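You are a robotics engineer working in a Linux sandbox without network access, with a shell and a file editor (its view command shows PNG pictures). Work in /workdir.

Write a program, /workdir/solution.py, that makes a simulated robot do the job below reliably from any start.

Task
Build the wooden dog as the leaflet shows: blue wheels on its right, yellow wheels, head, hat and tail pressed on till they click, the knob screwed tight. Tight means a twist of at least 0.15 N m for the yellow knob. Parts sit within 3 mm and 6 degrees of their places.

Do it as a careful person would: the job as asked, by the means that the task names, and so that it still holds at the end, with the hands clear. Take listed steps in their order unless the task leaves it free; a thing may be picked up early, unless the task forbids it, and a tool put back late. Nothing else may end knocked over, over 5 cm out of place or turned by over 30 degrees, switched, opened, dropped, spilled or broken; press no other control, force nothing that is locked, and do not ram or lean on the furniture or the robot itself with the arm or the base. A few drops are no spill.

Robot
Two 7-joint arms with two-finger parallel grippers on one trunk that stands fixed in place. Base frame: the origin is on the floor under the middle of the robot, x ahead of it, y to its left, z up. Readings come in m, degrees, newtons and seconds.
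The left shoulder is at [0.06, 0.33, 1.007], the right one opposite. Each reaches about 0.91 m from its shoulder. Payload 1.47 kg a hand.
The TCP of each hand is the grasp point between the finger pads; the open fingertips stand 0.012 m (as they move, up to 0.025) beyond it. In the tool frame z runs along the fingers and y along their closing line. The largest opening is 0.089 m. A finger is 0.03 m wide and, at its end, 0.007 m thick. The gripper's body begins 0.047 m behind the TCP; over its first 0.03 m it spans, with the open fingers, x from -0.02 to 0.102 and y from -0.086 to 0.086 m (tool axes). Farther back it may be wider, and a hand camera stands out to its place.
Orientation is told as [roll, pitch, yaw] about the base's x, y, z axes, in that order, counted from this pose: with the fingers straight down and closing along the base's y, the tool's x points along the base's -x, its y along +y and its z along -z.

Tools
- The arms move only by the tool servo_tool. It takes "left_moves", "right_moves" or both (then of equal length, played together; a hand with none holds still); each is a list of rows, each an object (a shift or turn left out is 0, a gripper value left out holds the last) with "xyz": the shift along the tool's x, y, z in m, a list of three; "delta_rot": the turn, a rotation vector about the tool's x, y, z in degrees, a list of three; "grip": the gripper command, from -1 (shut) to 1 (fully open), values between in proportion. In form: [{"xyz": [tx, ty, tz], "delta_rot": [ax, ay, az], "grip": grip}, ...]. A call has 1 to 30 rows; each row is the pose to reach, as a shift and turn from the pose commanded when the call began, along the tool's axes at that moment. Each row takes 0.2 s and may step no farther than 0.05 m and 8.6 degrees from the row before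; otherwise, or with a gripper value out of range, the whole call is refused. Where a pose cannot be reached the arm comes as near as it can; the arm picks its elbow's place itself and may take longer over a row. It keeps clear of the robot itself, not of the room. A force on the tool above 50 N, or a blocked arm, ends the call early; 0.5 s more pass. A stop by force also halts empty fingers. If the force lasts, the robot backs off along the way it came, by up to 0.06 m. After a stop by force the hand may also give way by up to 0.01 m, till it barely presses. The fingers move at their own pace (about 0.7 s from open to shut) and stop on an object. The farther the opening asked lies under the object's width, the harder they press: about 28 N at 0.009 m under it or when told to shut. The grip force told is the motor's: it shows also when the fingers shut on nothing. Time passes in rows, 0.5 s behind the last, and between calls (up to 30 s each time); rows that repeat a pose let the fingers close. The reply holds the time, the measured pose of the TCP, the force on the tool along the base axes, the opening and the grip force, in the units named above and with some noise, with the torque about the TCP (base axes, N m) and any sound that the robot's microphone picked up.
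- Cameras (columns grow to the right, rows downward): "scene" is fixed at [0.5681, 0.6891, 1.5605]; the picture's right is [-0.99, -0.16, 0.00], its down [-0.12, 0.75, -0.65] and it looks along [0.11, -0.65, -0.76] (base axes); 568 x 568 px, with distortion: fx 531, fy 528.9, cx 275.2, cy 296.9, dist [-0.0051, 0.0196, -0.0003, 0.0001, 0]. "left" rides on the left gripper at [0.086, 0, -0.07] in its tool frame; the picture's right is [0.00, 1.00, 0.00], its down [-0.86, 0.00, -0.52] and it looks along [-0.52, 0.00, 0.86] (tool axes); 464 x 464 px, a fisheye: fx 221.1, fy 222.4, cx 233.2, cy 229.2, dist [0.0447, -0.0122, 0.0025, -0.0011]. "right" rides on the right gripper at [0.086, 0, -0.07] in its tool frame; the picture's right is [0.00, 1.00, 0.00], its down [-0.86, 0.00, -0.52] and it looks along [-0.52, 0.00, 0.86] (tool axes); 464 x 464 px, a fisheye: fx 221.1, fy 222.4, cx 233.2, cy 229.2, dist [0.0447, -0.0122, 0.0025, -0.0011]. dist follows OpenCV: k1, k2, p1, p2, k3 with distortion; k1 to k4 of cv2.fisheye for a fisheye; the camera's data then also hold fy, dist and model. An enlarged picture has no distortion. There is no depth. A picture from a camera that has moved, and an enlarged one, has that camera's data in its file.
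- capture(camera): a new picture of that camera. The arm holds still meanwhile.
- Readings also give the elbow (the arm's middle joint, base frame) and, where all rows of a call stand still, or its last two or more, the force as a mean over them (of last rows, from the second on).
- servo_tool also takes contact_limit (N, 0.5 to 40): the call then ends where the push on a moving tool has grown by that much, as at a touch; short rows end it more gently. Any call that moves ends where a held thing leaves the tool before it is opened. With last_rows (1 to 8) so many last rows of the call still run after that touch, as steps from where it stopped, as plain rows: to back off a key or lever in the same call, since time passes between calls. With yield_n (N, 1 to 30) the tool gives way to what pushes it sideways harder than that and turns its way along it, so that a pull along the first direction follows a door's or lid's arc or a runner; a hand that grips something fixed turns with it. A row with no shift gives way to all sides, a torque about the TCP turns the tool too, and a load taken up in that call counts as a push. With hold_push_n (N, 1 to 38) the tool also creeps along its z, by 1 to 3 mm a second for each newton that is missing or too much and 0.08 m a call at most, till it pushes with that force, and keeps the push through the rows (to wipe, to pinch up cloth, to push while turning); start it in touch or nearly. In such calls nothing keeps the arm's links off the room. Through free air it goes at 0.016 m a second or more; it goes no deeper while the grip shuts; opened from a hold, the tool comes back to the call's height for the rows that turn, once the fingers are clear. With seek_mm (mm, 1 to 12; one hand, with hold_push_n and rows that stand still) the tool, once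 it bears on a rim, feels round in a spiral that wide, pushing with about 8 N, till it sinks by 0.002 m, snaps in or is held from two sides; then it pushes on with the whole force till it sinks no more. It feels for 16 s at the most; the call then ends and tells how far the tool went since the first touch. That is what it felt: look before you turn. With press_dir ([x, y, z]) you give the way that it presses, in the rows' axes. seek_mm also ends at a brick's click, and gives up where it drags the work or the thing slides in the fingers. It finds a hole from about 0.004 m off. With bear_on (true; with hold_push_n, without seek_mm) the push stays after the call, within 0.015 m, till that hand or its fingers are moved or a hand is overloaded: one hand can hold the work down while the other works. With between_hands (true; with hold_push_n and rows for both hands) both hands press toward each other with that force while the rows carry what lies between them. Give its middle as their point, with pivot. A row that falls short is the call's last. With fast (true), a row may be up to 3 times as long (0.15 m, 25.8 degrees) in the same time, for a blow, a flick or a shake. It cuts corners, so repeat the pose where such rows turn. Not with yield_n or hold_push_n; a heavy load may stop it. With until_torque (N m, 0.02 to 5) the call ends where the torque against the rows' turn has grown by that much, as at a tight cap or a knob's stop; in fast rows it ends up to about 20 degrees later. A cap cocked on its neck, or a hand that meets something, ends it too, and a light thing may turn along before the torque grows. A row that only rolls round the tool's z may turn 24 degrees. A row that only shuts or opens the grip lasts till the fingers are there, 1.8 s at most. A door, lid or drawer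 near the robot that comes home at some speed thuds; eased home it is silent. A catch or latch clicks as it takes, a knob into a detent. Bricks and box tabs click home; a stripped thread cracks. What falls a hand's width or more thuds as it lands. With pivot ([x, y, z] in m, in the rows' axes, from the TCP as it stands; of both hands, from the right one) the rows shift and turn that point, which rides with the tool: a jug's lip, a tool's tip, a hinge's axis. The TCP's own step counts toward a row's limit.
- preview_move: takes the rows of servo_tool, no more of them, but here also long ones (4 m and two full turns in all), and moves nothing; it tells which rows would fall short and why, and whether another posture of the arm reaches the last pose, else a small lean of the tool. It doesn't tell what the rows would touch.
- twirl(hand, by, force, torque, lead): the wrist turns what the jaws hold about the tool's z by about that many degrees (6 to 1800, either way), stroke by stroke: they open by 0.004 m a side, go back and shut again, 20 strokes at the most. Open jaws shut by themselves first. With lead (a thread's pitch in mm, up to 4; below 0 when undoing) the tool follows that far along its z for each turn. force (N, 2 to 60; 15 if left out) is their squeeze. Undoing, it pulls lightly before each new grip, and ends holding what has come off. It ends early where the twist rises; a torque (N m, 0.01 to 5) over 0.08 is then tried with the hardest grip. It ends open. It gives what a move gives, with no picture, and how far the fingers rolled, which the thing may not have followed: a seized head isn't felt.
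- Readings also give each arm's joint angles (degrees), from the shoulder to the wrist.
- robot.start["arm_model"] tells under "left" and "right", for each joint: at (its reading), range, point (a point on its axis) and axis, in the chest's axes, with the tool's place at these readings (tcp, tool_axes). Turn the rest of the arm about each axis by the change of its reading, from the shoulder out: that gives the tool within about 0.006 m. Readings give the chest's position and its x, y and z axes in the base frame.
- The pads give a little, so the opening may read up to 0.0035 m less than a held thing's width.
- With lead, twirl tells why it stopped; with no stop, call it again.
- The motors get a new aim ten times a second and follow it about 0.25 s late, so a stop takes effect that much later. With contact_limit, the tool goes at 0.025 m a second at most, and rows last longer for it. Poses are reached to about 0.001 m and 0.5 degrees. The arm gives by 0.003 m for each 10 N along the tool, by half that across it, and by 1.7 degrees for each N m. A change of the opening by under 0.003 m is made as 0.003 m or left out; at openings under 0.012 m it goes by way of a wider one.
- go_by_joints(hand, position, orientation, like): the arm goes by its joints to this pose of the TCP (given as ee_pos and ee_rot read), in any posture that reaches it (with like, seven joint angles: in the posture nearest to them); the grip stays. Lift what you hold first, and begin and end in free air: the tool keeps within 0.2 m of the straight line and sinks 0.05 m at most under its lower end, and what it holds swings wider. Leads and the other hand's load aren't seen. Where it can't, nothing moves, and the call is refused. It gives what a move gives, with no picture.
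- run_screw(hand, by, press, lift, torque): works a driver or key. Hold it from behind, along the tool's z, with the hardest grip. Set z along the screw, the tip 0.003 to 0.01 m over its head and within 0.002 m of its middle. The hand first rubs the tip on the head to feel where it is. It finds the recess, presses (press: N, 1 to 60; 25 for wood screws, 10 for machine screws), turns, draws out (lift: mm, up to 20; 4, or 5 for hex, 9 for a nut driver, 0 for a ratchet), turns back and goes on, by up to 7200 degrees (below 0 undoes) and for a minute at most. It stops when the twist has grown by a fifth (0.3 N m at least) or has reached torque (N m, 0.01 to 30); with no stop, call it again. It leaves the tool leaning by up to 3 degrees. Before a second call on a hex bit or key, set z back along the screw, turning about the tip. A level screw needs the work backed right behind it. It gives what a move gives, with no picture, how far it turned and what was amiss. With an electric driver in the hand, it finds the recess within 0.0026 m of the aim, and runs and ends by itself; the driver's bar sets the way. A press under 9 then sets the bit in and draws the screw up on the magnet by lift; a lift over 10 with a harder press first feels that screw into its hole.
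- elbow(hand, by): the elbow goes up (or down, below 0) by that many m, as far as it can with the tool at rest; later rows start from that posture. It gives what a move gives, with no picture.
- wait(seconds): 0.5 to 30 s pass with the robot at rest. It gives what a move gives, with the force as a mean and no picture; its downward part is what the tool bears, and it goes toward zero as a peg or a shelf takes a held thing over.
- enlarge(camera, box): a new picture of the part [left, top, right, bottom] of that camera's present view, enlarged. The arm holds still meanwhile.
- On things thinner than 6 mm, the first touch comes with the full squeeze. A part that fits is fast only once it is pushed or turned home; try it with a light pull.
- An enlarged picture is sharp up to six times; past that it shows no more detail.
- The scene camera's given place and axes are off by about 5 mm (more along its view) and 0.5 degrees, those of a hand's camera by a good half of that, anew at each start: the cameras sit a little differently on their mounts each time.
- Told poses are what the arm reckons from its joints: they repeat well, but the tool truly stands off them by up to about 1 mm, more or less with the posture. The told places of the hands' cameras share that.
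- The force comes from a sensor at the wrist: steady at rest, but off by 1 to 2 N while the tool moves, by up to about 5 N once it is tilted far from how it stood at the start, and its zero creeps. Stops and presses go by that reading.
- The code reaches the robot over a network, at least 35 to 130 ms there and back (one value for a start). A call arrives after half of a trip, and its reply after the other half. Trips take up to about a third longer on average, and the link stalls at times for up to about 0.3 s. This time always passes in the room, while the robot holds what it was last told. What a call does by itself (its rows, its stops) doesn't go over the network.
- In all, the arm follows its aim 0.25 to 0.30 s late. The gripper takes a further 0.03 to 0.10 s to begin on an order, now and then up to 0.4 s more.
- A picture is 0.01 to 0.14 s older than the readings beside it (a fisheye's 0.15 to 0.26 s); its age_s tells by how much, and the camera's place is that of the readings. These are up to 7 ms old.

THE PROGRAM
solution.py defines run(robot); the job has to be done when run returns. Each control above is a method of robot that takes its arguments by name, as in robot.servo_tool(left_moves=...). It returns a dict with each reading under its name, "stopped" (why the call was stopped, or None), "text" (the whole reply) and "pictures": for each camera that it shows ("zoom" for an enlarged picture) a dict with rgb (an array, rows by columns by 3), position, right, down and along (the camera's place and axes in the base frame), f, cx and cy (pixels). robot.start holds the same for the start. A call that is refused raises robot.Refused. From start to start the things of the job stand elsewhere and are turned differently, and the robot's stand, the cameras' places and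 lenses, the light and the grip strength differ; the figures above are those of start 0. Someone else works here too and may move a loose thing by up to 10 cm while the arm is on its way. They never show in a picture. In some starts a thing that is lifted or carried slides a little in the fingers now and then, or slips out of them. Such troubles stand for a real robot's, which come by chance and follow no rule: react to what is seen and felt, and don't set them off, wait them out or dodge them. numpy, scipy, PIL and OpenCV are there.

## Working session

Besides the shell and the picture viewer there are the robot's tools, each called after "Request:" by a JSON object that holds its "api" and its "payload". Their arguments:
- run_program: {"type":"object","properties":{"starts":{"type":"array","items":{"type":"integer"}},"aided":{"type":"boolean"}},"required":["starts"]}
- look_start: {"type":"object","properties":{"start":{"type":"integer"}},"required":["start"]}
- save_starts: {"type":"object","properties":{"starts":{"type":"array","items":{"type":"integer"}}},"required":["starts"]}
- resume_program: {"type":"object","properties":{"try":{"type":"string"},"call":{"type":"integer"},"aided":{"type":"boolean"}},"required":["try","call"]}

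Start 0 reads:
clock: 0.0
left_ee_pos: [0.3762, 0.1084, 1.0711]
left_ee_rot: [0.0, 0.0, 0.0]
left_wrist_force: [0.0, 0.0, 0.0]
left_wrist_torque: [0.0, 0.0, 0.0]
left_opening: 0.0888
left_grasp_force: 0.1
left_joint angles: [60.6, -19.6, -21.3, 118.0, -7.1, 80.4, -138.4]
left_elbow: [0.0508, 0.3849, 1.299]
right_ee_pos: [0.413, -0.2098, 1.0727]
right_ee_rot: [0.0, 0.0, -0.1]
right_wrist_force: [0.0, 0.0, 0.0]
right_wrist_torque: [0.0, 0.0, 0.0]
right_opening: 0.0888
right_grasp_force: 0.0
right_joint angles: [80.4, -33.5, -46.0, 118.9, -23.4, 86.1, -138.6]
right_elbow: [0.0752, -0.466, 1.2721]
chest position: [0.0, -0.0, 1.007]
chest axes: [[1.0, -0.0002, 0.0], [0.0002, 1.0, 0.0], [0.0, 0.0, 1.0]]
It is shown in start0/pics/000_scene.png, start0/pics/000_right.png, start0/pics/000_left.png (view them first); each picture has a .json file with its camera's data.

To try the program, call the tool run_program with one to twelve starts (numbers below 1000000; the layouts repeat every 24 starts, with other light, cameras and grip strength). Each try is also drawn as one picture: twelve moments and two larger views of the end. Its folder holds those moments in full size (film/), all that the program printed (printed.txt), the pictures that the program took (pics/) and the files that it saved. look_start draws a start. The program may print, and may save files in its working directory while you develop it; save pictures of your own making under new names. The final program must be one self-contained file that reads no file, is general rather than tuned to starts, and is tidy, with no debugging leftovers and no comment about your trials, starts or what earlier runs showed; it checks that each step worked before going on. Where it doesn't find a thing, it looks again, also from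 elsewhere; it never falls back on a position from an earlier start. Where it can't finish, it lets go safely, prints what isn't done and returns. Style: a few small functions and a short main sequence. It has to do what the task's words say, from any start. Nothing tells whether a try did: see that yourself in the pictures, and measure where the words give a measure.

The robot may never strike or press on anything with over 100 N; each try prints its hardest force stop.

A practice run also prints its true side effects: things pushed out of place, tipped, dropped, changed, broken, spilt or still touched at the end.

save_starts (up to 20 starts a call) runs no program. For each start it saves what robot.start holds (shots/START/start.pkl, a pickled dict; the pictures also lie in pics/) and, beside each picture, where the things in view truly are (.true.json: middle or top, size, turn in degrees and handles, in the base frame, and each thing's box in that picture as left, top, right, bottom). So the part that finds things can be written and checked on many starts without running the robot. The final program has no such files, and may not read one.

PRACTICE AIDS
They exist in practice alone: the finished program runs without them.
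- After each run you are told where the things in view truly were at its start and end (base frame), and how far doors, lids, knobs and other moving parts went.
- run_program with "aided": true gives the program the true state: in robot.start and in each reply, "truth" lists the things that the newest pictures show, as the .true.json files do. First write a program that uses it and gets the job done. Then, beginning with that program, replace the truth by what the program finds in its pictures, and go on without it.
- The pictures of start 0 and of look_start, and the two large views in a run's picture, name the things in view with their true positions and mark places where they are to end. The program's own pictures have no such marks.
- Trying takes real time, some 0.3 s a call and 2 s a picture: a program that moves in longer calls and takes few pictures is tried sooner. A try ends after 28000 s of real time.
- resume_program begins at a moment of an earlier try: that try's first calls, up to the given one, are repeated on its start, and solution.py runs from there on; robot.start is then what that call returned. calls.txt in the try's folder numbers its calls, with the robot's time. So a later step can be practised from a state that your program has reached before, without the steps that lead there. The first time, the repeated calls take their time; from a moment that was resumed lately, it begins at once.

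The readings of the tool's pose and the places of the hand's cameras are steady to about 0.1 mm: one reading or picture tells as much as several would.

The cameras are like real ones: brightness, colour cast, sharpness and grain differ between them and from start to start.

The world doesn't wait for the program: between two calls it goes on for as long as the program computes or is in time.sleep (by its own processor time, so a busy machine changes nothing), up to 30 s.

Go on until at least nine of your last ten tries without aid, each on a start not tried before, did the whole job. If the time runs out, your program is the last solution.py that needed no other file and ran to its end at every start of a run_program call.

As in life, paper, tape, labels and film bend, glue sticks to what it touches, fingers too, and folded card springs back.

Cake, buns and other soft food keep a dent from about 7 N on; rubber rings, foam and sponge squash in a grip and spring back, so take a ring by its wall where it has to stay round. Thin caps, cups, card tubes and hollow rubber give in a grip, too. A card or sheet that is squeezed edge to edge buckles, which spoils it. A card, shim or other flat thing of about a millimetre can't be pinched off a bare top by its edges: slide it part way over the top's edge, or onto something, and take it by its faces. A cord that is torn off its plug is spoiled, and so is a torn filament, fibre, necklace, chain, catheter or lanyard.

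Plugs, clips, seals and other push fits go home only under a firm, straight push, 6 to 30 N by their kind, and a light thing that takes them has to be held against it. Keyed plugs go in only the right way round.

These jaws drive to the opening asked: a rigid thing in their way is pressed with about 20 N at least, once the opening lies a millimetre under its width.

```bash
cd /workdir; ls -laR . | head -50; cat start0/pics/*.json; nproc; free -g; python3 -V
```

```text
.:
total 16
drwxr-xr-x  4 agent agent 4096 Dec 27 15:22 .
drwxr-xr-x 22 root  root  4096 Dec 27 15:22 ..
drwxr-xr-x  2 agent agent 4096 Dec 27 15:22 pics
drwxr-xr-x  3 agent agent 4096 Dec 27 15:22 start0

./pics:
total 8
drwxr-xr-x 2 agent agent 4096 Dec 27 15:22 .
drwxr-xr-x 4 agent agent 4096 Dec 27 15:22 ..

./start0:
total 12
drwxr-xr-x 3 agent agent 4096 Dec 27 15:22 .
drwxr-xr-x 4 agent agent 4096 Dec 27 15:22 ..
drwxr-xr-x 2 agent agent 4096 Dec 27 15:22 pics

./start0/pics:
total 964
drwxr-xr-x 2 agent agent   4096 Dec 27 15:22 .
drwxr-xr-x 3 agent agent   4096 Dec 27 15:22 ..
-rw-r--r-- 1 agent agent    269 Jan  1  1970 000_left.json
-rw-r--r-- 1 agent agent 262962 Jan  1  1970 000_left.png
-rw-r--r-- 1 agent agent    274 Jan  1  1970 000_right.json
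-rw-r--r-- 1 agent agent 259711 Jan  1  1970 000_right.png
-rw-r--r-- 1 agent agent    277 Jan  1  1970 000_scene.json
-rw-r--r-- 1 agent agent 434975 Jan  1  1970 000_scene.png
{"position": [0.29, 0.108, 1.1407], "right": [0.0006, 1.0, 0.0006], "down": [0.8563, -0.0007, 0.5164], "along": [0.5164, 0.0002, -0.8563], "f": 221.1, "cx": 233.2, "cy": 229.2, "fy": 222.4, "dist": [0.0447, -0.0122, 0.0025, -0.0011], "model": "fisheye", "age_s": 0.205}{"position": [0.3269, -0.2097, 1.1442], "right": [0.0008, 1.0, 0.0002], "down": [0.8566, -0.0007, 0.5159], "along": [0.5159, -0.0002, -0.8566], "f": 221.1, "cx": 233.2, "cy": 229.2, "fy": 222.4, "dist": [0.0447, -0.0122, 0.0025, -0.0011], "model": "fisheye", "age_s": 0.213}{"position": [0.5681, 0.6891, 1.5605], "right": [-0.9865, -0.1635, 0.0], "down": [-0.1236, 0.7456, -0.6548], "along": [0.1071, -0.646, -0.7558], "f": 531.0, "cx": 275.2, "cy": 296.9, "fy": 528.9, "dist": [-0.0051, 0.0196, -0.0003, 0.0001, 0], "model": "radial", "age_s": 0.113}2
               total        used        free      shared  buff/cache   available
Mem:               3           0           3           0           0           3
Swap:              0           0           0
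Python 3.13.15
```

View /workdir/start0/pics/000_scene.png

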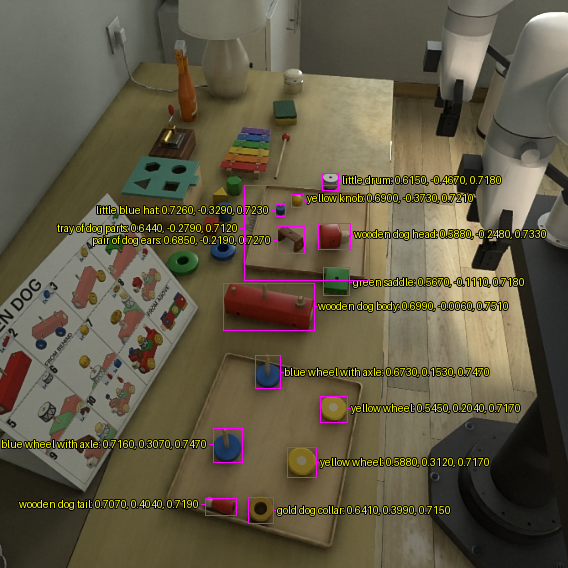

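View /workdir/start0/pics/000_right.png

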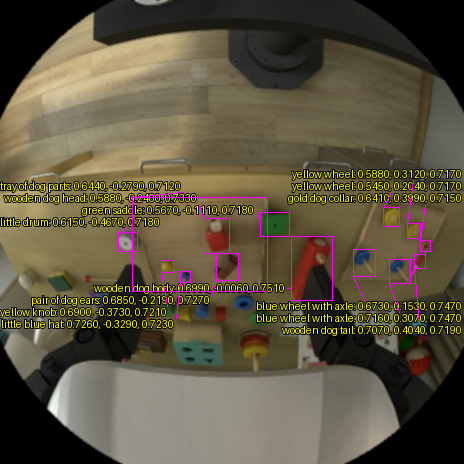

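View /workdir/start0/pics/000_left.png

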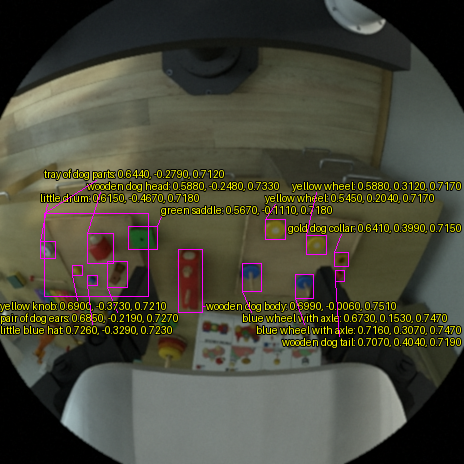

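Request:
{"api": "save_starts", "payload": {"starts": [0,1,2,3,4,5,6,7,8,9,10,11]}}

```text
shots/0: start.pkl, pics/000_scene.true.json, pics/000_right.true.json, pics/000_left.true.json
shots/1: start.pkl, pics/000_scene.true.json, pics/000_right.true.json, pics/000_left.true.json
shots/2: start.pkl, pics/000_scene.true.json, pics/000_right.true.json, pics/000_left.true.json
shots/3: start.pkl, pics/000_scene.true.json, pics/000_right.true.json, pics/000_left.true.json
shots/4: start.pkl, pics/000_scene.true.json, pics/000_right.true.json, pics/000_left.true.json
shots/5: start.pkl, pics/000_scene.true.json, pics/000_right.true.json, pics/000_left.true.json
shots/6: start.pkl, pics/000_scene.true.json, pics/000_right.true.json, pics/000_left.true.json
shots/7: start.pkl, pics/000_scene.true.json, pics/000_right.true.json, pics/000_left.true.json
shots/8: start.pkl, pics/000_scene.true.json, pics/000_right.true.json, pics/000_left.true.json
shots/9: start.pkl, pics/000_scene.true.json, pics/000_right.true.json, pics/000_left.true.json
shots/10: start.pkl, pics/000_scene.true.json, pics/000_right.true.json, pics/000_left.true.json
shots/11: start.pkl, pics/000_scene.true.json, pics/000_right.true.json, pics/000_left.true.json
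```

```bash
cd /workdir; ls -R shots | head -40; cat shots/0/pics/*scene*.true.json; python3 -c "
import pickle
d=pickle.load(open('shots/0/start.pkl','rb'))
for k,v in d.items():
    if k=='pictures':
        for c,p in v.items(): print(c,{a:(b if a!='rgb' else b.shape) for a,b in p.items()})
    else: print(k,v)
"; pip list 2>/dev/null
```

```text
shots:
0
1
10
11
2
3
4
5
6
7
8
9

shots/0:
pics
start.pkl

shots/0/pics:
000_left.json
000_left.png
000_left.true.json
000_right.json
000_right.png
000_right.true.json
000_scene.json
000_scene.png
000_scene.true.json

shots/1:
pics
start.pkl

shots/1/pics:
000_left.json
000_left.png
000_left.true.json
000_right.json
000_right.png
000_right.true.json
{"time_s": 0.0, "things": [{"name": "wooden dog body", "centre": [0.699, -0.006, 0.751], "size": [0.18, 0.048, 0.092], "yaw": -6.0, "tilt": 0, "foot_top_z": [0.705, 0.797], "box": [223, 283, 314, 330]}, {"name": "blue wheel with axle", "centre": [0.673, 0.153, 0.747], "size": [0.048, 0.048, 0.074], "yaw": 115.0, "tilt": 0, "foot_top_z": [0.71, 0.784], "box": [255, 355, 280, 388]}, {"name": "blue wheel with axle", "centre": [0.716, 0.307, 0.747], "size": [0.048, 0.048, 0.074], "yaw": 121.0, "tilt": 0, "foot_top_z": [0.71, 0.784], "box": [213, 428, 242, 462]}, {"name": "gold dog collar", "centre": [0.641, 0.399, 0.715], "size": [0.038, 0.038, 0.01], "yaw": 51.0, "tilt": 0, "foot_top_z": [0.71, 0.72], "box": [248, 497, 273, 523]}, {"name": "pair of dog ears", "centre": [0.685, -0.219, 0.727], "size": [0.032, 0.059, 0.035], "yaw": 54.0, "tilt": 0, "foot_top_z": [0.71, 0.745], "box": [277, 226, 304, 253]}, {"name": "green saddle", "centre": [0.567, -0.111, 0.718], "size": [0.05, 0.058, 0.021], "yaw": 179.0, "tilt": 5, "foot_top_z": [0.705, 0.731], "box": [323, 267, 349, 295]}, {"name":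 "little drum", "centre": [0.615, -0.467, 0.718], "size": [0.04, 0.04, 0.026], "yaw": -91.0, "tilt": 0, "foot_top_z": [0.705, 0.731], "box": [322, 173, 338, 190]}, {"name": "yellow wheel", "centre": [0.545, 0.204, 0.717], "size": [0.048, 0.048, 0.014], "yaw": 44.0, "tilt": 0, "foot_top_z": [0.71, 0.724], "box": [320, 396, 347, 422]}, {"name": "yellow wheel", "centre": [0.588, 0.312, 0.717], "size": [0.048, 0.048, 0.014], "yaw": 16.0, "tilt": 0, "foot_top_z": [0.71, 0.724], "box": [287, 447, 316, 477]}, {"name": "wooden dog head", "centre": [0.588, -0.248, 0.733], "size": [0.068, 0.046, 0.057], "yaw": 17.0, "tilt": 90, "foot_top_z": [0.71, 0.756], "box": [318, 223, 350, 249]}, {"name": "yellow knob", "centre": [0.69, -0.373, 0.721], "size": [0.028, 0.028, 0.023], "yaw": 164.0, "tilt": 0, "foot_top_z": [0.71, 0.733], "box": [291, 194, 303, 207]}, {"name": "wooden dog tail", "centre": [0.707, 0.404, 0.719], "size": [0.02, 0.02, 0.048], "yaw": -6.0, "tilt": 96, "foot_top_z": [0.707, 0.731], "box": [205, 498, 236, 515]}, {"name": "little blue hat", "centre": [0.726, -0.329, 0.723], "size": [0.024, 0.024, 0.025], "yaw": 92.0, "tilt": 0, "foot_top_z": [0.71, 0.735], "box": [275, 204, 285, 216]}, {"name": "tray of dog parts", "centre": [0.644, -0.279, 0.712], "size": [0.3, 0.27, 0.014], "yaw": -89.0, "tilt": 0, "foot_top_z": [0.705, 0.719], "box": [244, 185, 369, 280]}]}stopped None
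text clock: 0.0
left_ee_pos: [0.3762, 0.1084, 1.0711]
left_ee_rot: [0.0, 0.0, 0.0]
left_wrist_force: [0.0, 0.0, 0.0]
left_wrist_torque: [0.0, 0.0, 0.0]
left_opening: 0.0888
left_grasp_force: 0.1
left_joint angles: [60.6, -19.6, -21.3, 118.0, -7.1, 80.4, -138.4]
left_elbow: [0.0508, 0.3849, 1.299]
right_ee_pos: [0.413, -0.2098, 1.0727]
right_ee_rot: [0.0, 0.0, -0.1]
right_wrist_force: [0.0, 0.0, 0.0]
right_wrist_torque: [0.0, 0.0, 0.0]
right_opening: 0.0888
right_grasp_force: 0.0
right_joint angles: [80.4, -33.5, -46.0, 118.9, -23.4, 86.1, -138.6]
right_elbow: [0.0752, -0.466, 1.2721]
chest position: [0.0, -0.0, 1.007]
chest axes: [[1.0, -0.0002, 0.0], [0.0002, 1.0, 0.0], [0.0, 0.0, 1.0]]
clock 0.0
left_ee_pos [0.3762, 0.1084, 1.0711]
left_ee_rot [0.0, 0.0, 0.0]
left_wrist_force [0.0, 0.0, 0.0]
left_wrist_torque [0.0, 0.0, 0.0]
left_opening 0.0888
left_grasp_force 0.1
left_joint angles [60.6, -19.6, -21.3, 118.0, -7.1, 80.4, -138.4]
left_elbow [0.0508, 0.3849, 1.299]
right_ee_pos [0.413, -0.2098, 1.0727]
right_ee_rot [0.0, 0.0, -0.1]
right_wrist_force [0.0, 0.0, 0.0]
right_wrist_torque [0.0, 0.0, 0.0]
right_opening 0.0888
right_grasp_force 0.0
right_joint angles [80.4, -33.5, -46.0, 118.9, -23.4, 86.1, -138.6]
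right_elbow [0.0752, -0.466, 1.2721]
chest position [0.0, -0.0, 1.007]
chest axes [[1.0, -0.0002, 0.0], [0.0002, 1.0, 0.0], [0.0, 0.0, 1.0]]
scene {'position': array([0.5681, 0.6891, 1.5605]), 'right': array([-0.9865, -0.1635,  0.    ]), 'down': array([-0.1236,  0.7456, -0.6548]), 'along': array([ 0.1071, -0.646 , -0.7558]), 'f': 531.0, 'cx': 275.2, 'cy': 296.9, 'fy': 528.9, 'dist': array([-0.0051,  0.0196, -0.0003,  0.0001,  0.    ]), 'model': 'radial', 'age_s': 0.113, 'rgb': (568, 568, 3)}
right {'position': array([ 0.3269, -0.2097,  1.1442]), 'right': array([8.e-04, 1.e+00, 2.e-04]), 'down': array([ 8.566e-01, -7.000e-04,  5.159e-01]), 'along': array([ 5.159e-01, -2.000e-04, -8.566e-01]), 'f': 221.1, 'cx': 233.2, 'cy': 229.2, 'fy': 222.4, 'dist': array([ 0.0447, -0.0122,  0.0025, -0.0011]), 'model': 'fisheye', 'age_s': 0.213, 'rgb': (464, 464, 3)}
left {'position': array([0.29  , 0.108 , 1.1407]), 'right': array([6.e-04, 1.e+00, 6.e-04]), 'down': array([ 8.563e-01, -7.000e-04,  5.164e-01]), 'along': array([ 5.164e-01,  2.000e-04, -8.563e-01]), 'f': 221.1, 'cx': 233.2, 'cy': 229.2, 'fy': 222.4, 'dist': array([ 0.0447, -0.0122,  0.0025, -0.0011]), 'model': 'fisheye', 'age_s': 0.205, 'rgb': (464, 464, 3)}
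arm_model {'left': {'at': [60.59, -19.59, -21.28, 118.02, -7.11, 80.4, -138.4], 'range': [[-175.0, 175.0], [-116.0, 118.0], [-175.0, 175.0], [-3.0, 181.0], [-175.0, 175.0], [-95.0, 178.0], [-175.0, 175.0]], 'point': [[0.06, 0.33, 0.0], [0.06, 0.33, 0.0], [0.0118, 0.4156, 0.276], [0.051, 0.3848, 0.2924], [0.3193, 0.1591, 0.3111], [0.3193, 0.1591, 0.3111], [0.3761, 0.1086, 0.2141]], 'axis': [[0.0, 0.0, -1.0], [0.8712, 0.491, 0.0], [0.1646, -0.2921, -0.9421], [0.6439, 0.7554, -0.1217], [-0.7369, 0.6551, 0.1668], [0.6644, 0.7474, 0.0003], [-0.0002, -0.0003, 1.0]], 'slides': [False, False, False, False, False, False, False], 'tcp': [0.3762, 0.1086, 0.0643], 'tool_axes': [[-1.0, 0.0006, -0.0002], [0.0006, 1.0, 0.0003], [0.0002, 0.0003, -1.0]]}, 'right': {'at': [80.43, -33.46, -45.96, 118.9, -23.39, 86.12, -138.64], 'range': [[-175.0, 175.0], [-116.0, 118.0], [-175.0, 175.0], [-3.0, 181.0], [-175.0, 175.0], [-95.0, 178.0], [-175.0, 175.0]], 'point': [[0.06, -0.33, 0.0], [0.06, -0.33, 0.0], [0.0331, -0.4893, 0.2445], [0.0754, -0.4655, 0.2646], [0.356, -0.2598, 0.3124], [0.356, -0.2598, 0.3124], [0.4131, -0.2097, 0.2154]], 'axis': [[0.0, 0.0, 1.0], [-0.9861, 0.1663, 0.0], [-0.0917, -0.5436, 0.8343], [-0.5858, 0.707, 0.3963], [0.7493, 0.6587, -0.0677], [-0.6602, 0.7511, 0.0002], [-0.0002, 0.0001, -1.0]], 'slides': [False, False, False, False, False, False, False], 'tcp': [0.413, -0.2096, 0.0656], 'tool_axes': [[-1.0, 0.0008, 0.0002], [0.0008, 1.0, 0.0001], [-0.0002, 0.0001, -1.0]]}}
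```

Request:
{"api": "save_starts", "payload": {"starts": [12,13,14,15,16,17,18,19,20,21,22,23]}}

```text
shots/12: start.pkl, pics/000_scene.true.json, pics/000_right.true.json, pics/000_left.true.json
shots/13: start.pkl, pics/000_scene.true.json, pics/000_right.true.json, pics/000_left.true.json
shots/14: start.pkl, pics/000_scene.true.json, pics/000_right.true.json, pics/000_left.true.json
shots/15: start.pkl, pics/000_scene.true.json, pics/000_right.true.json, pics/000_left.true.json
shots/16: start.pkl, pics/000_scene.true.json, pics/000_right.true.json, pics/000_left.true.json
shots/17: start.pkl, pics/000_scene.true.json, pics/000_right.true.json, pics/000_left.true.json
shots/18: start.pkl, pics/000_scene.true.json, pics/000_right.true.json, pics/000_left.true.json
shots/19: start.pkl, pics/000_scene.true.json, pics/000_right.true.json, pics/000_left.true.json
shots/20: start.pkl, pics/000_scene.true.json, pics/000_right.true.json, pics/000_left.true.json
shots/21: start.pkl, pics/000_scene.true.json, pics/000_right.true.json, pics/000_left.true.json
shots/22: start.pkl, pics/000_scene.true.json, pics/000_right.true.json, pics/000_left.true.json
shots/23: start.pkl, pics/000_scene.true.json, pics/000_right.true.json, pics/000_left.true.json
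```

```bash
cd /workdir; python3 -c "
from PIL import Image
for k in range(4):
    im=Image.new('RGB',(568*3,568*2))
    for i in range(6):
        im.paste(Image.open(f'shots/{k*6+i}/pics/000_scene.png'),(568*(i%3),568*(i//3)))
    im.save(f'pics/m{k}.png')
import json
for s in range(24):
    print('---',s)
    for t in json.load(open(f'shots/{s}/pics/000_scene.true.json'))['things']:
        print('  %-22s'%t['name'],t['centre'],t['size'],t['yaw'],t['tilt'],t['foot_top_z'],{k:v for k,v in t.items() if k not in ('name','centre','size','yaw','tilt','foot_top_z','box')})
" > pics/list.txt; head -64 pics/list.txt; python3 -c "import cv2,scipy,numpy;print(cv2.__version__,scipy.__version__,numpy.__version__)"; python3 -c "import mujoco"; python3 -c "import matplotlib"; which gcc
```

```text
--- 0
  wooden dog body        [0.699, -0.006, 0.751] [0.18, 0.048, 0.092] -6.0 0 [0.705, 0.797] {}
  blue wheel with axle   [0.673, 0.153, 0.747] [0.048, 0.048, 0.074] 115.0 0 [0.71, 0.784] {}
  blue wheel with axle   [0.716, 0.307, 0.747] [0.048, 0.048, 0.074] 121.0 0 [0.71, 0.784] {}
  gold dog collar        [0.641, 0.399, 0.715] [0.038, 0.038, 0.01] 51.0 0 [0.71, 0.72] {}
  pair of dog ears       [0.685, -0.219, 0.727] [0.032, 0.059, 0.035] 54.0 0 [0.71, 0.745] {}
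  green saddle           [0.567, -0.111, 0.718] [0.05, 0.058, 0.021] 179.0 5 [0.705, 0.731] {}
  little drum            [0.615, -0.467, 0.718] [0.04, 0.04, 0.026] -91.0 0 [0.705, 0.731] {}
  yellow wheel           [0.545, 0.204, 0.717] [0.048, 0.048, 0.014] 44.0 0 [0.71, 0.724] {}
  yellow wheel           [0.588, 0.312, 0.717] [0.048, 0.048, 0.014] 16.0 0 [0.71, 0.724] {}
  wooden dog head        [0.588, -0.248, 0.733] [0.068, 0.046, 0.057] 17.0 90 [0.71, 0.756] {}
  yellow knob            [0.69, -0.373, 0.721] [0.028, 0.028, 0.023] 164.0 0 [0.71, 0.733] {}
  wooden dog tail        [0.707, 0.404, 0.719] [0.02, 0.02, 0.048] -6.0 96 [0.707, 0.731] {}
  little blue hat        [0.726, -0.329, 0.723] [0.024, 0.024, 0.025] 92.0 0 [0.71, 0.735] {}
  tray of dog parts      [0.644, -0.279, 0.712] [0.3, 0.27, 0.014] -89.0 0 [0.705, 0.719] {}
--- 1
  wooden dog body        [0.65, -0.069, 0.751] [0.18, 0.048, 0.092] -54.0 0 [0.705, 0.797] {}
  blue wheel with axle   [0.617, 0.096, 0.747] [0.048, 0.048, 0.074] -96.0 0 [0.71, 0.784] {}
  blue wheel with axle   [0.705, 0.19, 0.747] [0.048, 0.048, 0.074] -90.0 0 [0.71, 0.784] {}
  gold dog collar        [0.487, 0.125, 0.71] [0.038, 0.038, 0.01] 107.0 0 [0.705, 0.715] {}
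  pair of dog ears       [0.523, -0.061, 0.723] [0.032, 0.059, 0.035] -77.0 0 [0.705, 0.74] {}
  green saddle           [0.585, -0.458, 0.72] [0.05, 0.058, 0.021] 110.0 0 [0.71, 0.731] {}
  little drum            [0.562, -0.586, 0.718] [0.04, 0.04, 0.026] -137.0 0 [0.705, 0.731] {}
  yellow wheel           [0.549, 0.122, 0.717] [0.048, 0.048, 0.014] -177.0 0 [0.71, 0.724] {}
  yellow wheel           [0.549, 0.215, 0.717] [0.048, 0.048, 0.014] 91.0 0 [0.71, 0.724] {}
  wooden dog head        [0.552, -0.333, 0.733] [0.068, 0.046, 0.057] -111.0 90 [0.71, 0.756] {}
  yellow knob            [0.658, -0.49, 0.721] [0.028, 0.028, 0.023] -121.0 0 [0.71, 0.733] {}
  wooden dog tail        [0.708, 0.324, 0.719] [0.02, 0.02, 0.048] -178.0 96 [0.707, 0.731] {}
  little blue hat        [0.717, -0.426, 0.723] [0.024, 0.024, 0.025] -117.0 0 [0.71, 0.735] {}
  tray of wheels         [0.645, 0.19, 0.712] [0.3, 0.27, 0.014] -90.0 0 [0.705, 0.719] {}
4.12.0 1.16.1 2.3.5Traceback (most recent call last):
  File "<string>", line 12, in <module>
    print('  %-22s'%t['name'],t['centre'],t['size'],t['yaw'],t['tilt'],t['foot_top_z'],{k:v for k,v in t.items() if k not in ('name','centre','size','yaw','tilt','foot_top_z','box')})
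                                          ~^^^^^^^^
KeyError: 'size'
Traceback (most recent call last):
  File "<string>", line 1, in <module>
    import matplotlib
ModuleNotFoundError: No module named 'matplotlib'
which: no gcc in (/usr/local/sbin:/usr/local/bin:/usr/sbin:/usr/bin:/sbin:/bin)
```

View /workdir/pics/m0.png

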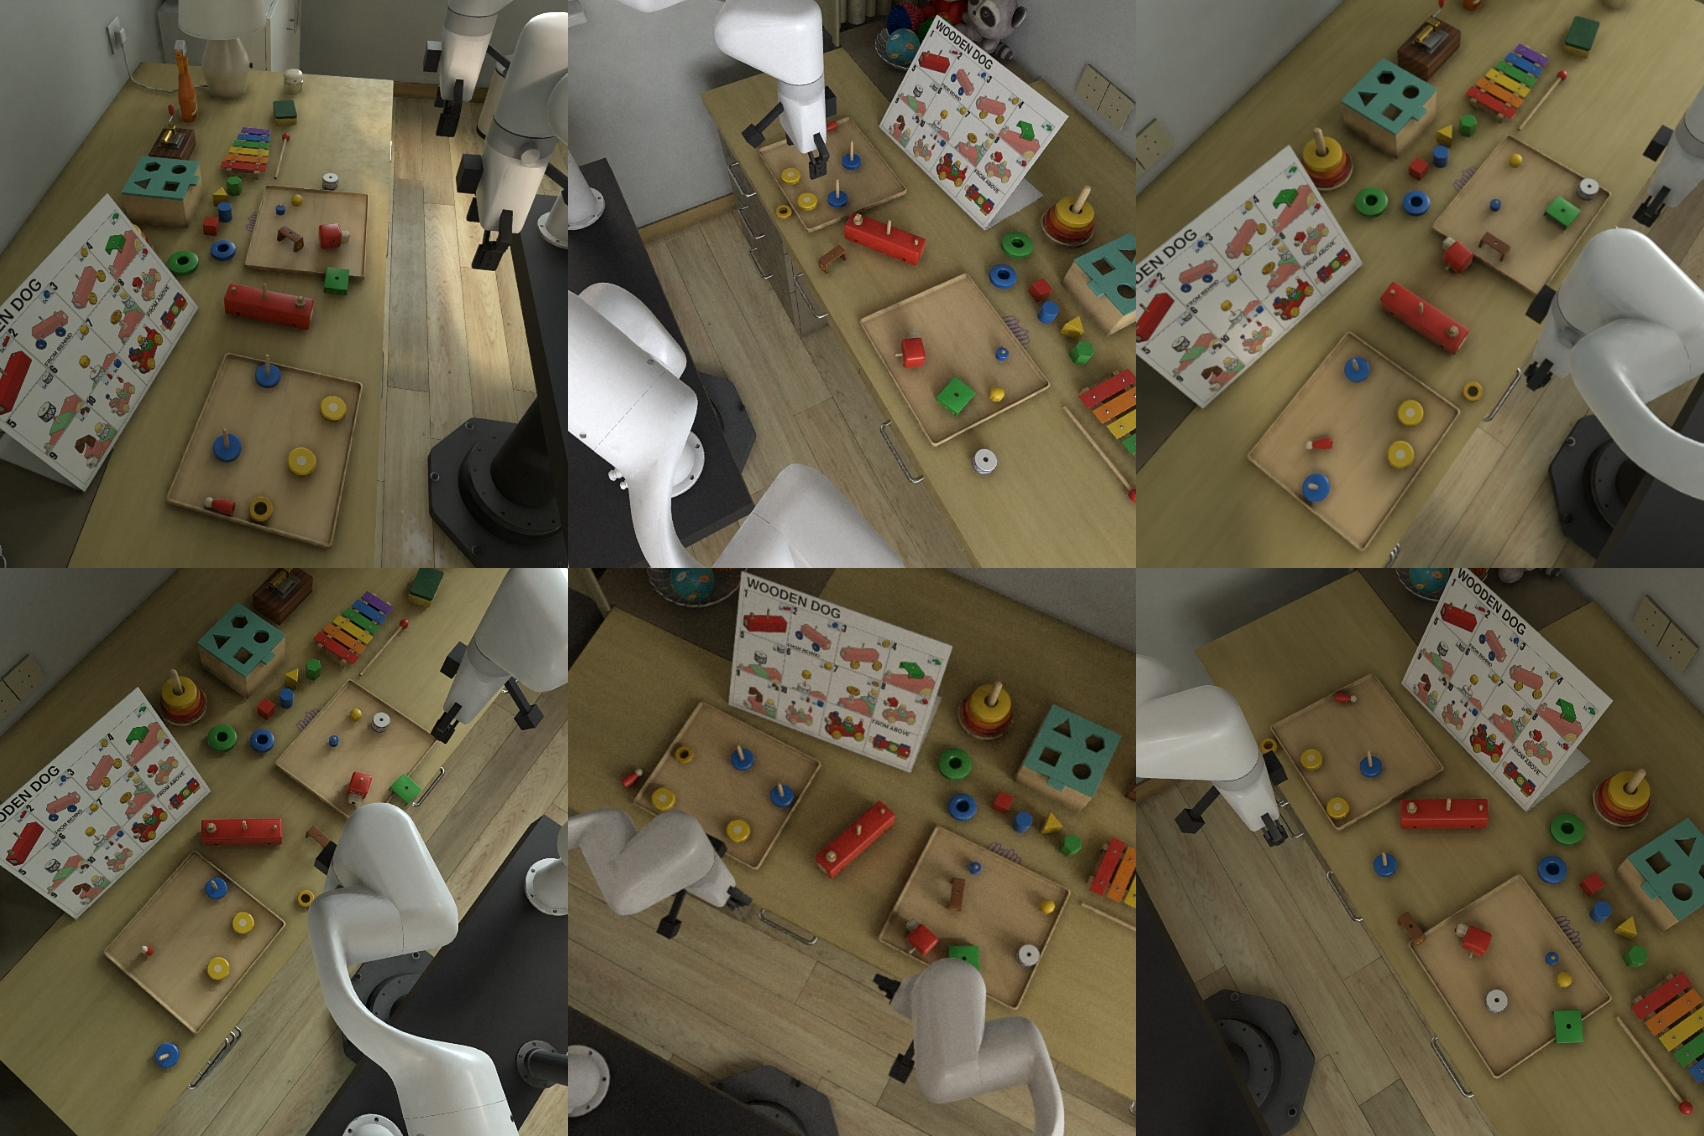

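```bash
cd /workdir; python3 -c "
import json,collections
D=collections.defaultdict(list)
for s in range(24):
    seen={}
    for c in ('scene','left','right'):
        for t in json.load(open(f'shots/{s}/pics/000_{c}.true.json'))['things']:
            seen[(t['name'],tuple(t.get('centre',[])))]=t
    for t in seen.values(): D[t['name']].append((s,t))
for n,l in D.items():
    if n in ('wooden dog body','tray of wheels','tray of dog parts') or 'size' not in l[0][1]:
        print(n)
        for s,t in l: print('   ',s,t.get('centre'),t.get('yaw'),t.get('tilt'),t.get('foot_top_z'), {k:v for k,v in t.items() if k not in ('name','centre','size','yaw','tilt','foot_top_z','box')})
    else:
        import numpy as np
        c=np.array([t['centre'] for s,t in l]); print(n,len(l),c.min(0),c.max(0),sorted(set(t['tilt'] for s,t in l)),set(tuple(t['size']) for s,t in l))
"
```

```text
wooden dog body
    0 [0.699, -0.006, 0.751] -6.0 0 [0.705, 0.797] {}
    1 [0.65, -0.069, 0.751] -54.0 0 [0.705, 0.797] {}
    2 [0.663, 0.139, 0.751] 1.0 0 [0.705, 0.797] {}
    3 [0.668, -0.007, 0.751] -140.0 0 [0.705, 0.797] {}
    4 [0.715, 0.091, 0.751] -19.0 0 [0.705, 0.797] {}
    5 [0.765, 0.097, 0.751] -32.0 0 [0.705, 0.797] {}
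    6 [0.634, 0.095, 0.751] -160.0 0 [0.705, 0.797] {}
    7 [0.758, 0.014, 0.751] 142.0 0 [0.705, 0.797] {}
    8 [0.65, -0.016, 0.751] -57.0 0 [0.705, 0.797] {}
    9 [0.723, -0.127, 0.751] -79.0 0 [0.705, 0.797] {}
    10 [0.634, 0.069, 0.751] -72.0 0 [0.705, 0.797] {}
    11 [0.688, 0.022, 0.751] -6.0 0 [0.705, 0.797] {}
    12 [0.751, -0.069, 0.751] 3.0 0 [0.705, 0.797] {}
    13 [0.635, 0.093, 0.751] 137.0 0 [0.705, 0.797] {}
    14 [0.767, -0.074, 0.751] 59.0 0 [0.705, 0.797] {}
    15 [0.667, 0.077, 0.751] -180.0 0 [0.705, 0.797] {}
    16 [0.687, -0.088, 0.751] -18.0 0 [0.705, 0.797] {}
    17 [0.704, 0.034, 0.751] 120.0 0 [0.705, 0.797] {}
    18 [0.711, -0.102, 0.751] -109.0 0 [0.705, 0.797] {}
    19 [0.702, 0.014, 0.751] 84.0 0 [0.705, 0.797] {}
    20 [0.712, 0.025, 0.751] -103.0 0 [0.705, 0.797] {}
    21 [0.718, 0.053, 0.751] 82.0 0 [0.705, 0.797] {}
    22 [0.705, -0.057, 0.751] 140.0 0 [0.705, 0.797] {}
    23 [0.719, 0.107, 0.751] -104.0 0 [0.705, 0.797] {}
blue wheel with axle 48 [ 0.467 -0.064  0.742] [0.766 0.508 0.747] [0] {(0.048, 0.048, 0.074)}
gold dog collar 24 [0.463 0.02  0.71 ] [0.756 0.613 0.715] [0] {(0.038, 0.038, 0.01)}
pair of dog ears 24 [ 0.496 -0.558  0.723] [0.767 0.062 0.727] [0, 5] {(0.032, 0.059, 0.035)}
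green saddle 24 [ 0.442 -0.502  0.715] [0.721 0.036 0.72 ] [0, 5] {(0.05, 0.058, 0.021)}
little drum 24 [ 0.512 -0.609  0.718] [0.711 0.039 0.723] [0] {(0.04, 0.04, 0.026)}
yellow wheel 48 [0.505 0.1   0.712] [0.669 0.485 0.717] [0] {(0.048, 0.048, 0.014)}
wooden dog head 24 [ 0.51  -0.338  0.728] [ 0.696 -0.004  0.738] [0, 90] {(0.068, 0.046, 0.057)}
yellow knob 24 [ 0.648 -0.522  0.716] [ 0.771 -0.232  0.721] [0] {(0.028, 0.028, 0.023)}
wooden dog tail 24 [0.625 0.242 0.714] [0.769 0.569 0.734] [0, 95, 96] {(0.02, 0.02, 0.048)}
little blue hat 24 [ 0.644 -0.457  0.723] [ 0.776 -0.149  0.723] [0] {(0.024, 0.024, 0.025)}
tray of dog parts
    0 [0.644, -0.279, 0.712] -89.0 0 [0.705, 0.719] {}
    2 [0.64, -0.19, 0.712] -90.0 0 [0.705, 0.719] {}
    3 [0.59, -0.34, 0.712] -90.0 0 [0.705, 0.719] {}
    4 [0.69, -0.19, 0.712] -90.0 0 [0.705, 0.719] {}
    6 [0.64, -0.19, 0.712] -90.0 0 [0.705, 0.719] {}
    7 [0.69, -0.24, 0.712] -90.0 0 [0.705, 0.719] {}
    8 [0.64, -0.271, 0.712] -90.0 0 [0.705, 0.719] {}
    10 [0.64, -0.24, 0.712] -90.0 0 [0.705, 0.719] {}
    11 [0.64, -0.24, 0.712] -90.0 0 [0.705, 0.719] {}
    13 [0.59, -0.19, 0.712] -90.0 0 [0.705, 0.719] {}
    14 [0.69, -0.34, 0.712] -90.0 0 [0.705, 0.719] {}
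    15 [0.641, -0.245, 0.712] -90.0 0 [0.705, 0.719] {}
    17 [0.643, -0.285, 0.712] -93.0 0 [0.705, 0.719] {}
    18 [0.641, -0.386, 0.712] -89.0 0 [0.705, 0.719] {}
    20 [0.64, -0.24, 0.712] -90.0 0 [0.705, 0.719] {}
    21 [0.64, -0.24, 0.712] -90.0 0 [0.705, 0.719] {}
    22 [0.64, -0.39, 0.712] -90.0 0 [0.705, 0.719] {}
    23 [0.64, -0.19, 0.712] -90.0 0 [0.705, 0.719] {}
tray of wheels
    1 [0.645, 0.19, 0.712] -90.0 0 [0.705, 0.719] {}
    4 [0.706, 0.386, 0.712] -91.0 0 [0.705, 0.719] {}
    6 [0.639, 0.344, 0.712] -89.0 0 [0.705, 0.719] {}
    8 [0.645, 0.29, 0.712] -90.0 0 [0.705, 0.719] {}
    9 [0.715, 0.211, 0.712] -82.0 0 [0.705, 0.719] {}
    11 [0.641, 0.337, 0.712] -90.0 0 [0.705, 0.719] {}
    12 [0.695, 0.24, 0.712] -90.0 0 [0.705, 0.719] {}
    13 [0.595, 0.39, 0.712] -90.0 0 [0.705, 0.719] {}
    14 [0.695, 0.24, 0.712] -90.0 0 [0.705, 0.719] {}
    16 [0.702, 0.196, 0.712] -89.0 0 [0.705, 0.719] {}
    17 [0.645, 0.29, 0.712] -90.0 0 [0.705, 0.719] {}
    20 [0.645, 0.34, 0.712] -90.0 0 [0.705, 0.719] {}
    21 [0.656, 0.334, 0.712] -90.0 0 [0.705, 0.719] {}
    22 [0.645, 0.19, 0.712] -90.0 0 [0.705, 0.719] {}
left birch drawer
    1 [0.631, -0.056, 0.591] None None None {'handles': [[0.45, -0.056, 0.61]], 'moves': 'slides', 'axis': [-1.0, 0.0, 0.0], 'now': 0.0, 'shut_open': [0.0, 0.304]}
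    8 [0.631, 0.044, 0.591] None None None {'handles': [[0.45, 0.044, 0.61]], 'moves': 'slides', 'axis': [-1.0, 0.0, 0.0], 'now': 0.0, 'shut_open': [0.0, 0.304]}
    13 [0.581, 0.144, 0.591] None None None {'handles': [[0.4, 0.144, 0.61]], 'moves': 'slides', 'axis': [-1.0, 0.0, 0.0], 'now': 0.0, 'shut_open': [0.0, 0.304]}
    16 [0.681, -0.056, 0.591] None None None {'handles': [[0.5, -0.056, 0.61]], 'moves': 'slides', 'axis': [-1.0, 0.0, 0.0], 'now': 0.0, 'shut_open': [0.0, 0.304]}
    17 [0.631, 0.044, 0.591] None None None {'handles': [[0.45, 0.044, 0.61]], 'moves': 'slides', 'axis': [-1.0, 0.0, 0.0], 'now': 0.0, 'shut_open': [0.0, 0.304]}
green hexagon block 2 [ 0.858 -0.349  0.724] [ 0.858 -0.349  0.724] [0] {(0.039, 0.034, 0.038)}
blue cylinder block 1 [ 0.858 -0.243  0.724] [ 0.858 -0.243  0.724] [0] {(0.034, 0.034, 0.038)}
middle birch drawer
    15 [0.631, -0.328, 0.591] None None None {'handles': [[0.45, -0.328, 0.61]], 'moves': 'slides', 'axis': [-1.0, 0.0, 0.0], 'now': 0.0, 'shut_open': [0.0, 0.304]}
    21 [0.631, -0.328, 0.591] None None None {'handles': [[0.45, -0.328, 0.61]], 'moves': 'slides', 'axis': [-1.0, 0.0, 0.0], 'now': 0.0, 'shut_open': [0.0, 0.304]}
blue stacking ring 1 [ 0.835 -0.27   0.714] [ 0.835 -0.27   0.714] [0] {(0.06, 0.06, 0.018)}
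```

```bash
cd /workdir; cat > solution.py <<'EOF'
import numpy as np
from scipy.spatial.transform import Rotation as Rot
from PIL import Image
R0=np.diag([-1.,1,-1])
def rot_of(e): return Rot.from_euler('xyz',e,degrees=True).as_matrix()@R0
def run(robot):
    st=robot.start
    print([m for m in dir(robot) if not m.startswith('_')])
    print(st.get('truth'))
    def go(hand,p,R):
        nonlocal st
        p0=np.array(st[hand+'_ee_pos']);Ra=rot_of(st[hand+'_ee_rot'])
        d=Ra.T@(np.array(p)-p0); rv=Rot.from_matrix(Ra.T@R).as_rotvec(degrees=True)
        n=int(max(np.linalg.norm(d)/0.04,np.linalg.norm(rv)/7))+1
        st=robot.servo_tool(**{hand+'_moves':[dict(xyz=list(d*(i+1)/n),delta_rot=list(rv*(i+1)/n)) for i in range(n)]})
        print(st['text'], list(st['pictures']))
    go('left',[0.72,0.2,0.98],rot_of([0,-25,0]))
    r=robot.capture(camera='left')
    for b in ([100,100,364,364],[120,130,240,250],[220,130,340,250],[120,220,240,340],[220,220,340,340]):
        r=robot.enlarge(camera='left',box=b)
        print({k:(v if k!='rgb' else v.shape) for k,v in r['pictures']['zoom'].items()}, r['text'])
EOF
```

```text
(no output)
```

Request:
{"api": "run_program", "payload": {"starts": [0], "aided": true}}

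```text
start 0: the program ran to its end; ended at 3 s after 7 calls; force stops 0; side effects: none; picture: runs/003_start0/film.png
truly, at the start (base frame, m): wooden dog body middle [0.699, -0.006, 0.751], turned -6.0 degrees; blue wheel with axle middle [0.673, 0.153, 0.747], turned 115.0 degrees; blue wheel with axle middle [0.716, 0.307, 0.747], turned 121.0 degrees; gold dog collar middle [0.641, 0.399, 0.715], turned 51.0 degrees; pair of dog ears middle [0.685, -0.219, 0.727], turned 54.0 degrees; green saddle middle [0.567, -0.111, 0.718], turned 179.0 degrees; little drum middle [0.615, -0.467, 0.718], turned -91.0 degrees; yellow wheel middle [0.545, 0.204, 0.717], turned 44.0 degrees; yellow wheel middle [0.588, 0.312, 0.717], turned 16.0 degrees; wooden dog head middle [0.588, -0.248, 0.733], turned 17.0 degrees; yellow knob middle [0.69, -0.373, 0.721], turned 164.0 degrees; wooden dog tail middle [0.707, 0.404, 0.719], turned -6.0 degrees; little blue hat middle [0.726, -0.329, 0.723], turned 92.0 degrees; tray of dog parts middle [0.644, -0.279, 0.712], turned -89.0 degrees
truly, at the end (base frame, m): wooden dog body middle [0.699, -0.006, 0.751], turned -6.0 degrees; blue wheel with axle middle [0.673, 0.153, 0.747], turned 115.0 degrees; blue wheel with axle middle [0.716, 0.307, 0.747], turned 121.0 degrees; gold dog collar middle [0.641, 0.399, 0.715], turned 51.0 degrees; pair of dog ears middle [0.685, -0.219, 0.727], turned 54.0 degrees; green saddle middle [0.567, -0.111, 0.718], turned 179.0 degrees; little drum middle [0.615, -0.467, 0.718], turned -91.0 degrees; yellow wheel middle [0.545, 0.204, 0.717], turned 44.0 degrees; yellow wheel middle [0.588, 0.312, 0.717], turned 16.0 degrees; wooden dog head middle [0.588, -0.248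, 0.733], turned 17.0 degrees; yellow knob middle [0.69, -0.373, 0.721], turned 164.0 degrees; wooden dog tail middle [0.707, 0.404, 0.719], turned -6.0 degrees; little blue hat middle [0.726, -0.329, 0.723], turned 92.0 degrees; tray of wheels middle [0.645, 0.276, 0.712], turned -96.0 degrees; wooden dog leaflet middle [0.983, 0.191, 0.838], turned -101.0 degrees; left birch drawer middle [0.631, 0.044, 0.591], slid to 0.0 (shut 0.0, open 0.304)
truly, parts that move: left birch drawer slides from 0 (shut) to 304 (open) mm: 0 at the start, 0 to 0 on the way, 0 at the end
, 'yaw': 92.0, 'tilt': 0, 'foot_top_z': [0.71, 0.735]}, {'name': 'tray of dog parts', 'centre': [0.644, -0.279, 0.712], 'size': [0.3, 0.27, 0.014], 'yaw': -89.0, 'tilt': 0, 'foot_top_z': [0.705, 0.719]}]
clock: 2.9
left_ee_pos: [0.7201, 0.2006, 0.9801]
left_ee_rot: [-0.1, -25.0, 0.0]
left_wrist_force: [0.8, -0.4, -0.7]
left_wrist_torque: [0.04, 0.07, -0.02]
left_opening: 0.0888
left_grasp_force: 0.1
left_joint angles: [39.2, 25.7, -32.1, 94.1, 12.8, 39.5, -175.6]
left_elbow: [0.207, 0.2461, 1.2519]
right_ee_pos: [0.413, -0.2099, 1.0726]
right_ee_rot: [0.0, 0.0, -0.1]
right_wrist_force: [0.1, -0.1, -0.3]
right_wrist_torque: [0.01, 0.0, 0.0]
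right_opening: 0.0888
right_grasp_force: 0.0
right_joint angles: [80.4, -33.5, -46.0, 118.9, -23.4, 86.1, -138.6]
right_elbow: [0.0752, -0.466, 1.2721]
left joints allow a turn about the tool's z of: [0.0, -360.0]
chest position: [0.0, -0.0, 1.007]
chest axes: [[1.0, 0.0, 0.0], [0.0, 1.0, 0.0], [0.0, 0.0, 1.0]] []
{'position': array([0.6126, 0.1998, 1.0069]), 'right': array([ 0.0015,  1.    , -0.0017]), 'down': array([5.575e-01, 6.000e-04, 8.301e-01]), 'along': array([ 0.8301, -0.0021, -0.5575]), 'f': 302.6, 'cx': 234.6, 'cy': 225.5, 'age_s': 0.228, 'rgb': (464, 464, 3)} 1.37 times; it has an f, cx and cy of its own
{'position': array([0.6127, 0.1998, 1.0069]), 'right': array([ 0.0014,  1.    , -0.0017]), 'down': array([5.576e-01, 6.000e-04, 8.301e-01]), 'along': array([ 0.8301, -0.002 , -0.5576]), 'f': 740.9, 'cx': 439.7, 'cy': 385.8, 'age_s': 0.218, 'rgb': (464, 464, 3)} 3.35 times; it has an f, cx and cy of its own
{'position': array([0.6127, 0.1999, 1.0068]), 'right': array([ 0.0013,  1.    , -0.0017]), 'down': array([5.576e-01, 6.000e-04, 8.301e-01]), 'along': array([ 0.8301, -0.002 , -0.5576]), 'f': 751.2, 'cx': 47.4, 'cy': 386.2, 'age_s': 0.231, 'rgb': (464, 464, 3)} 3.40 times; it has an f, cx and cy of its own
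{'position': array([0.6127, 0.1998, 1.0068]), 'right': array([ 0.0013,  1.    , -0.0017]), 'down': array([5.577e-01, 6.000e-04, 8.300e-01]), 'along': array([ 0.83  , -0.0019, -0.5577]), 'f': 727.7, 'cx': 439.7, 'cy': 34.1, 'age_s': 0.208, 'rgb': (464, 464, 3)} 3.29 times; it has an f, cx and cy of its own
{'position': array([0.6126, 0.1999, 1.0067]), 'right': array([ 0.0013,  1.    , -0.0016]), 'down': array([5.577e-01, 6.000e-04, 8.300e-01]), 'along': array([ 0.83  , -0.0019, -0.5577]), 'f': 737.6, 'cx': 47.3, 'cy': 33.4, 'age_s': 0.208, 'rgb': (464, 464, 3)} 3.34 times; it has an f, cx and cy of its own
```

```bash
cd /workdir; ls -R runs/003_start0; head -c 600 runs/003_start0/printed.txt; cat runs/003_start0/calls.txt
```

```text
runs/003_start0:
calls.txt
film
film.png
pics
printed.txt
solution.py

runs/003_start0/film:
00_0s.png
01_0s.png
02_0s.png
03_0s.png
04_0s.png
05_0s.png
06_3s.png
07_3s.png
08_3s.png
09_3s.png
10_3s.png
11_3s.png

runs/003_start0/pics:
000_left.json
000_left.png
000_right.json
000_right.png
000_scene.json
000_scene.png
002_left.json
002_left.png
003_zoom.json
003_zoom.png
004_zoom.json
004_zoom.png
005_zoom.json
005_zoom.png
006_zoom.json
006_zoom.png
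007_zoom.json
007_zoom.png
['Refused', 'start']
[{'name': 'wooden dog body', 'centre': [0.699, -0.006, 0.751], 'size': [0.18, 0.048, 0.092], 'yaw': -6.0, 'tilt': 0, 'foot_top_z': [0.705, 0.797]}, {'name': 'blue wheel with axle', 'centre': [0.673, 0.153, 0.747], 'size': [0.048, 0.048, 0.074], 'yaw': 115.0, 'tilt': 0, 'foot_top_z': [0.71, 0.784]}, {'name': 'blue wheel with axle', 'centre': [0.716, 0.307, 0.747], 'size': [0.048, 0.048, 0.074], 'yaw': 121.0, 'tilt': 0, 'foot_top_z': [0.71, 0.784]}, {'name': 'gold dog collar', 'centre': [0.641, 0.399, 0.715], 'size': [0.038, 0.038, 0.01], 'yaw': 51.0, 'tilt': 0, 'foot_top_z'1 2.9 s servo_tool
2 2.9 s capture
3 3.1 s enlarge
4 3.1 s enlarge
5 3.2 s enlarge
6 3.3 s enlarge
7 3.4 s enlarge
```

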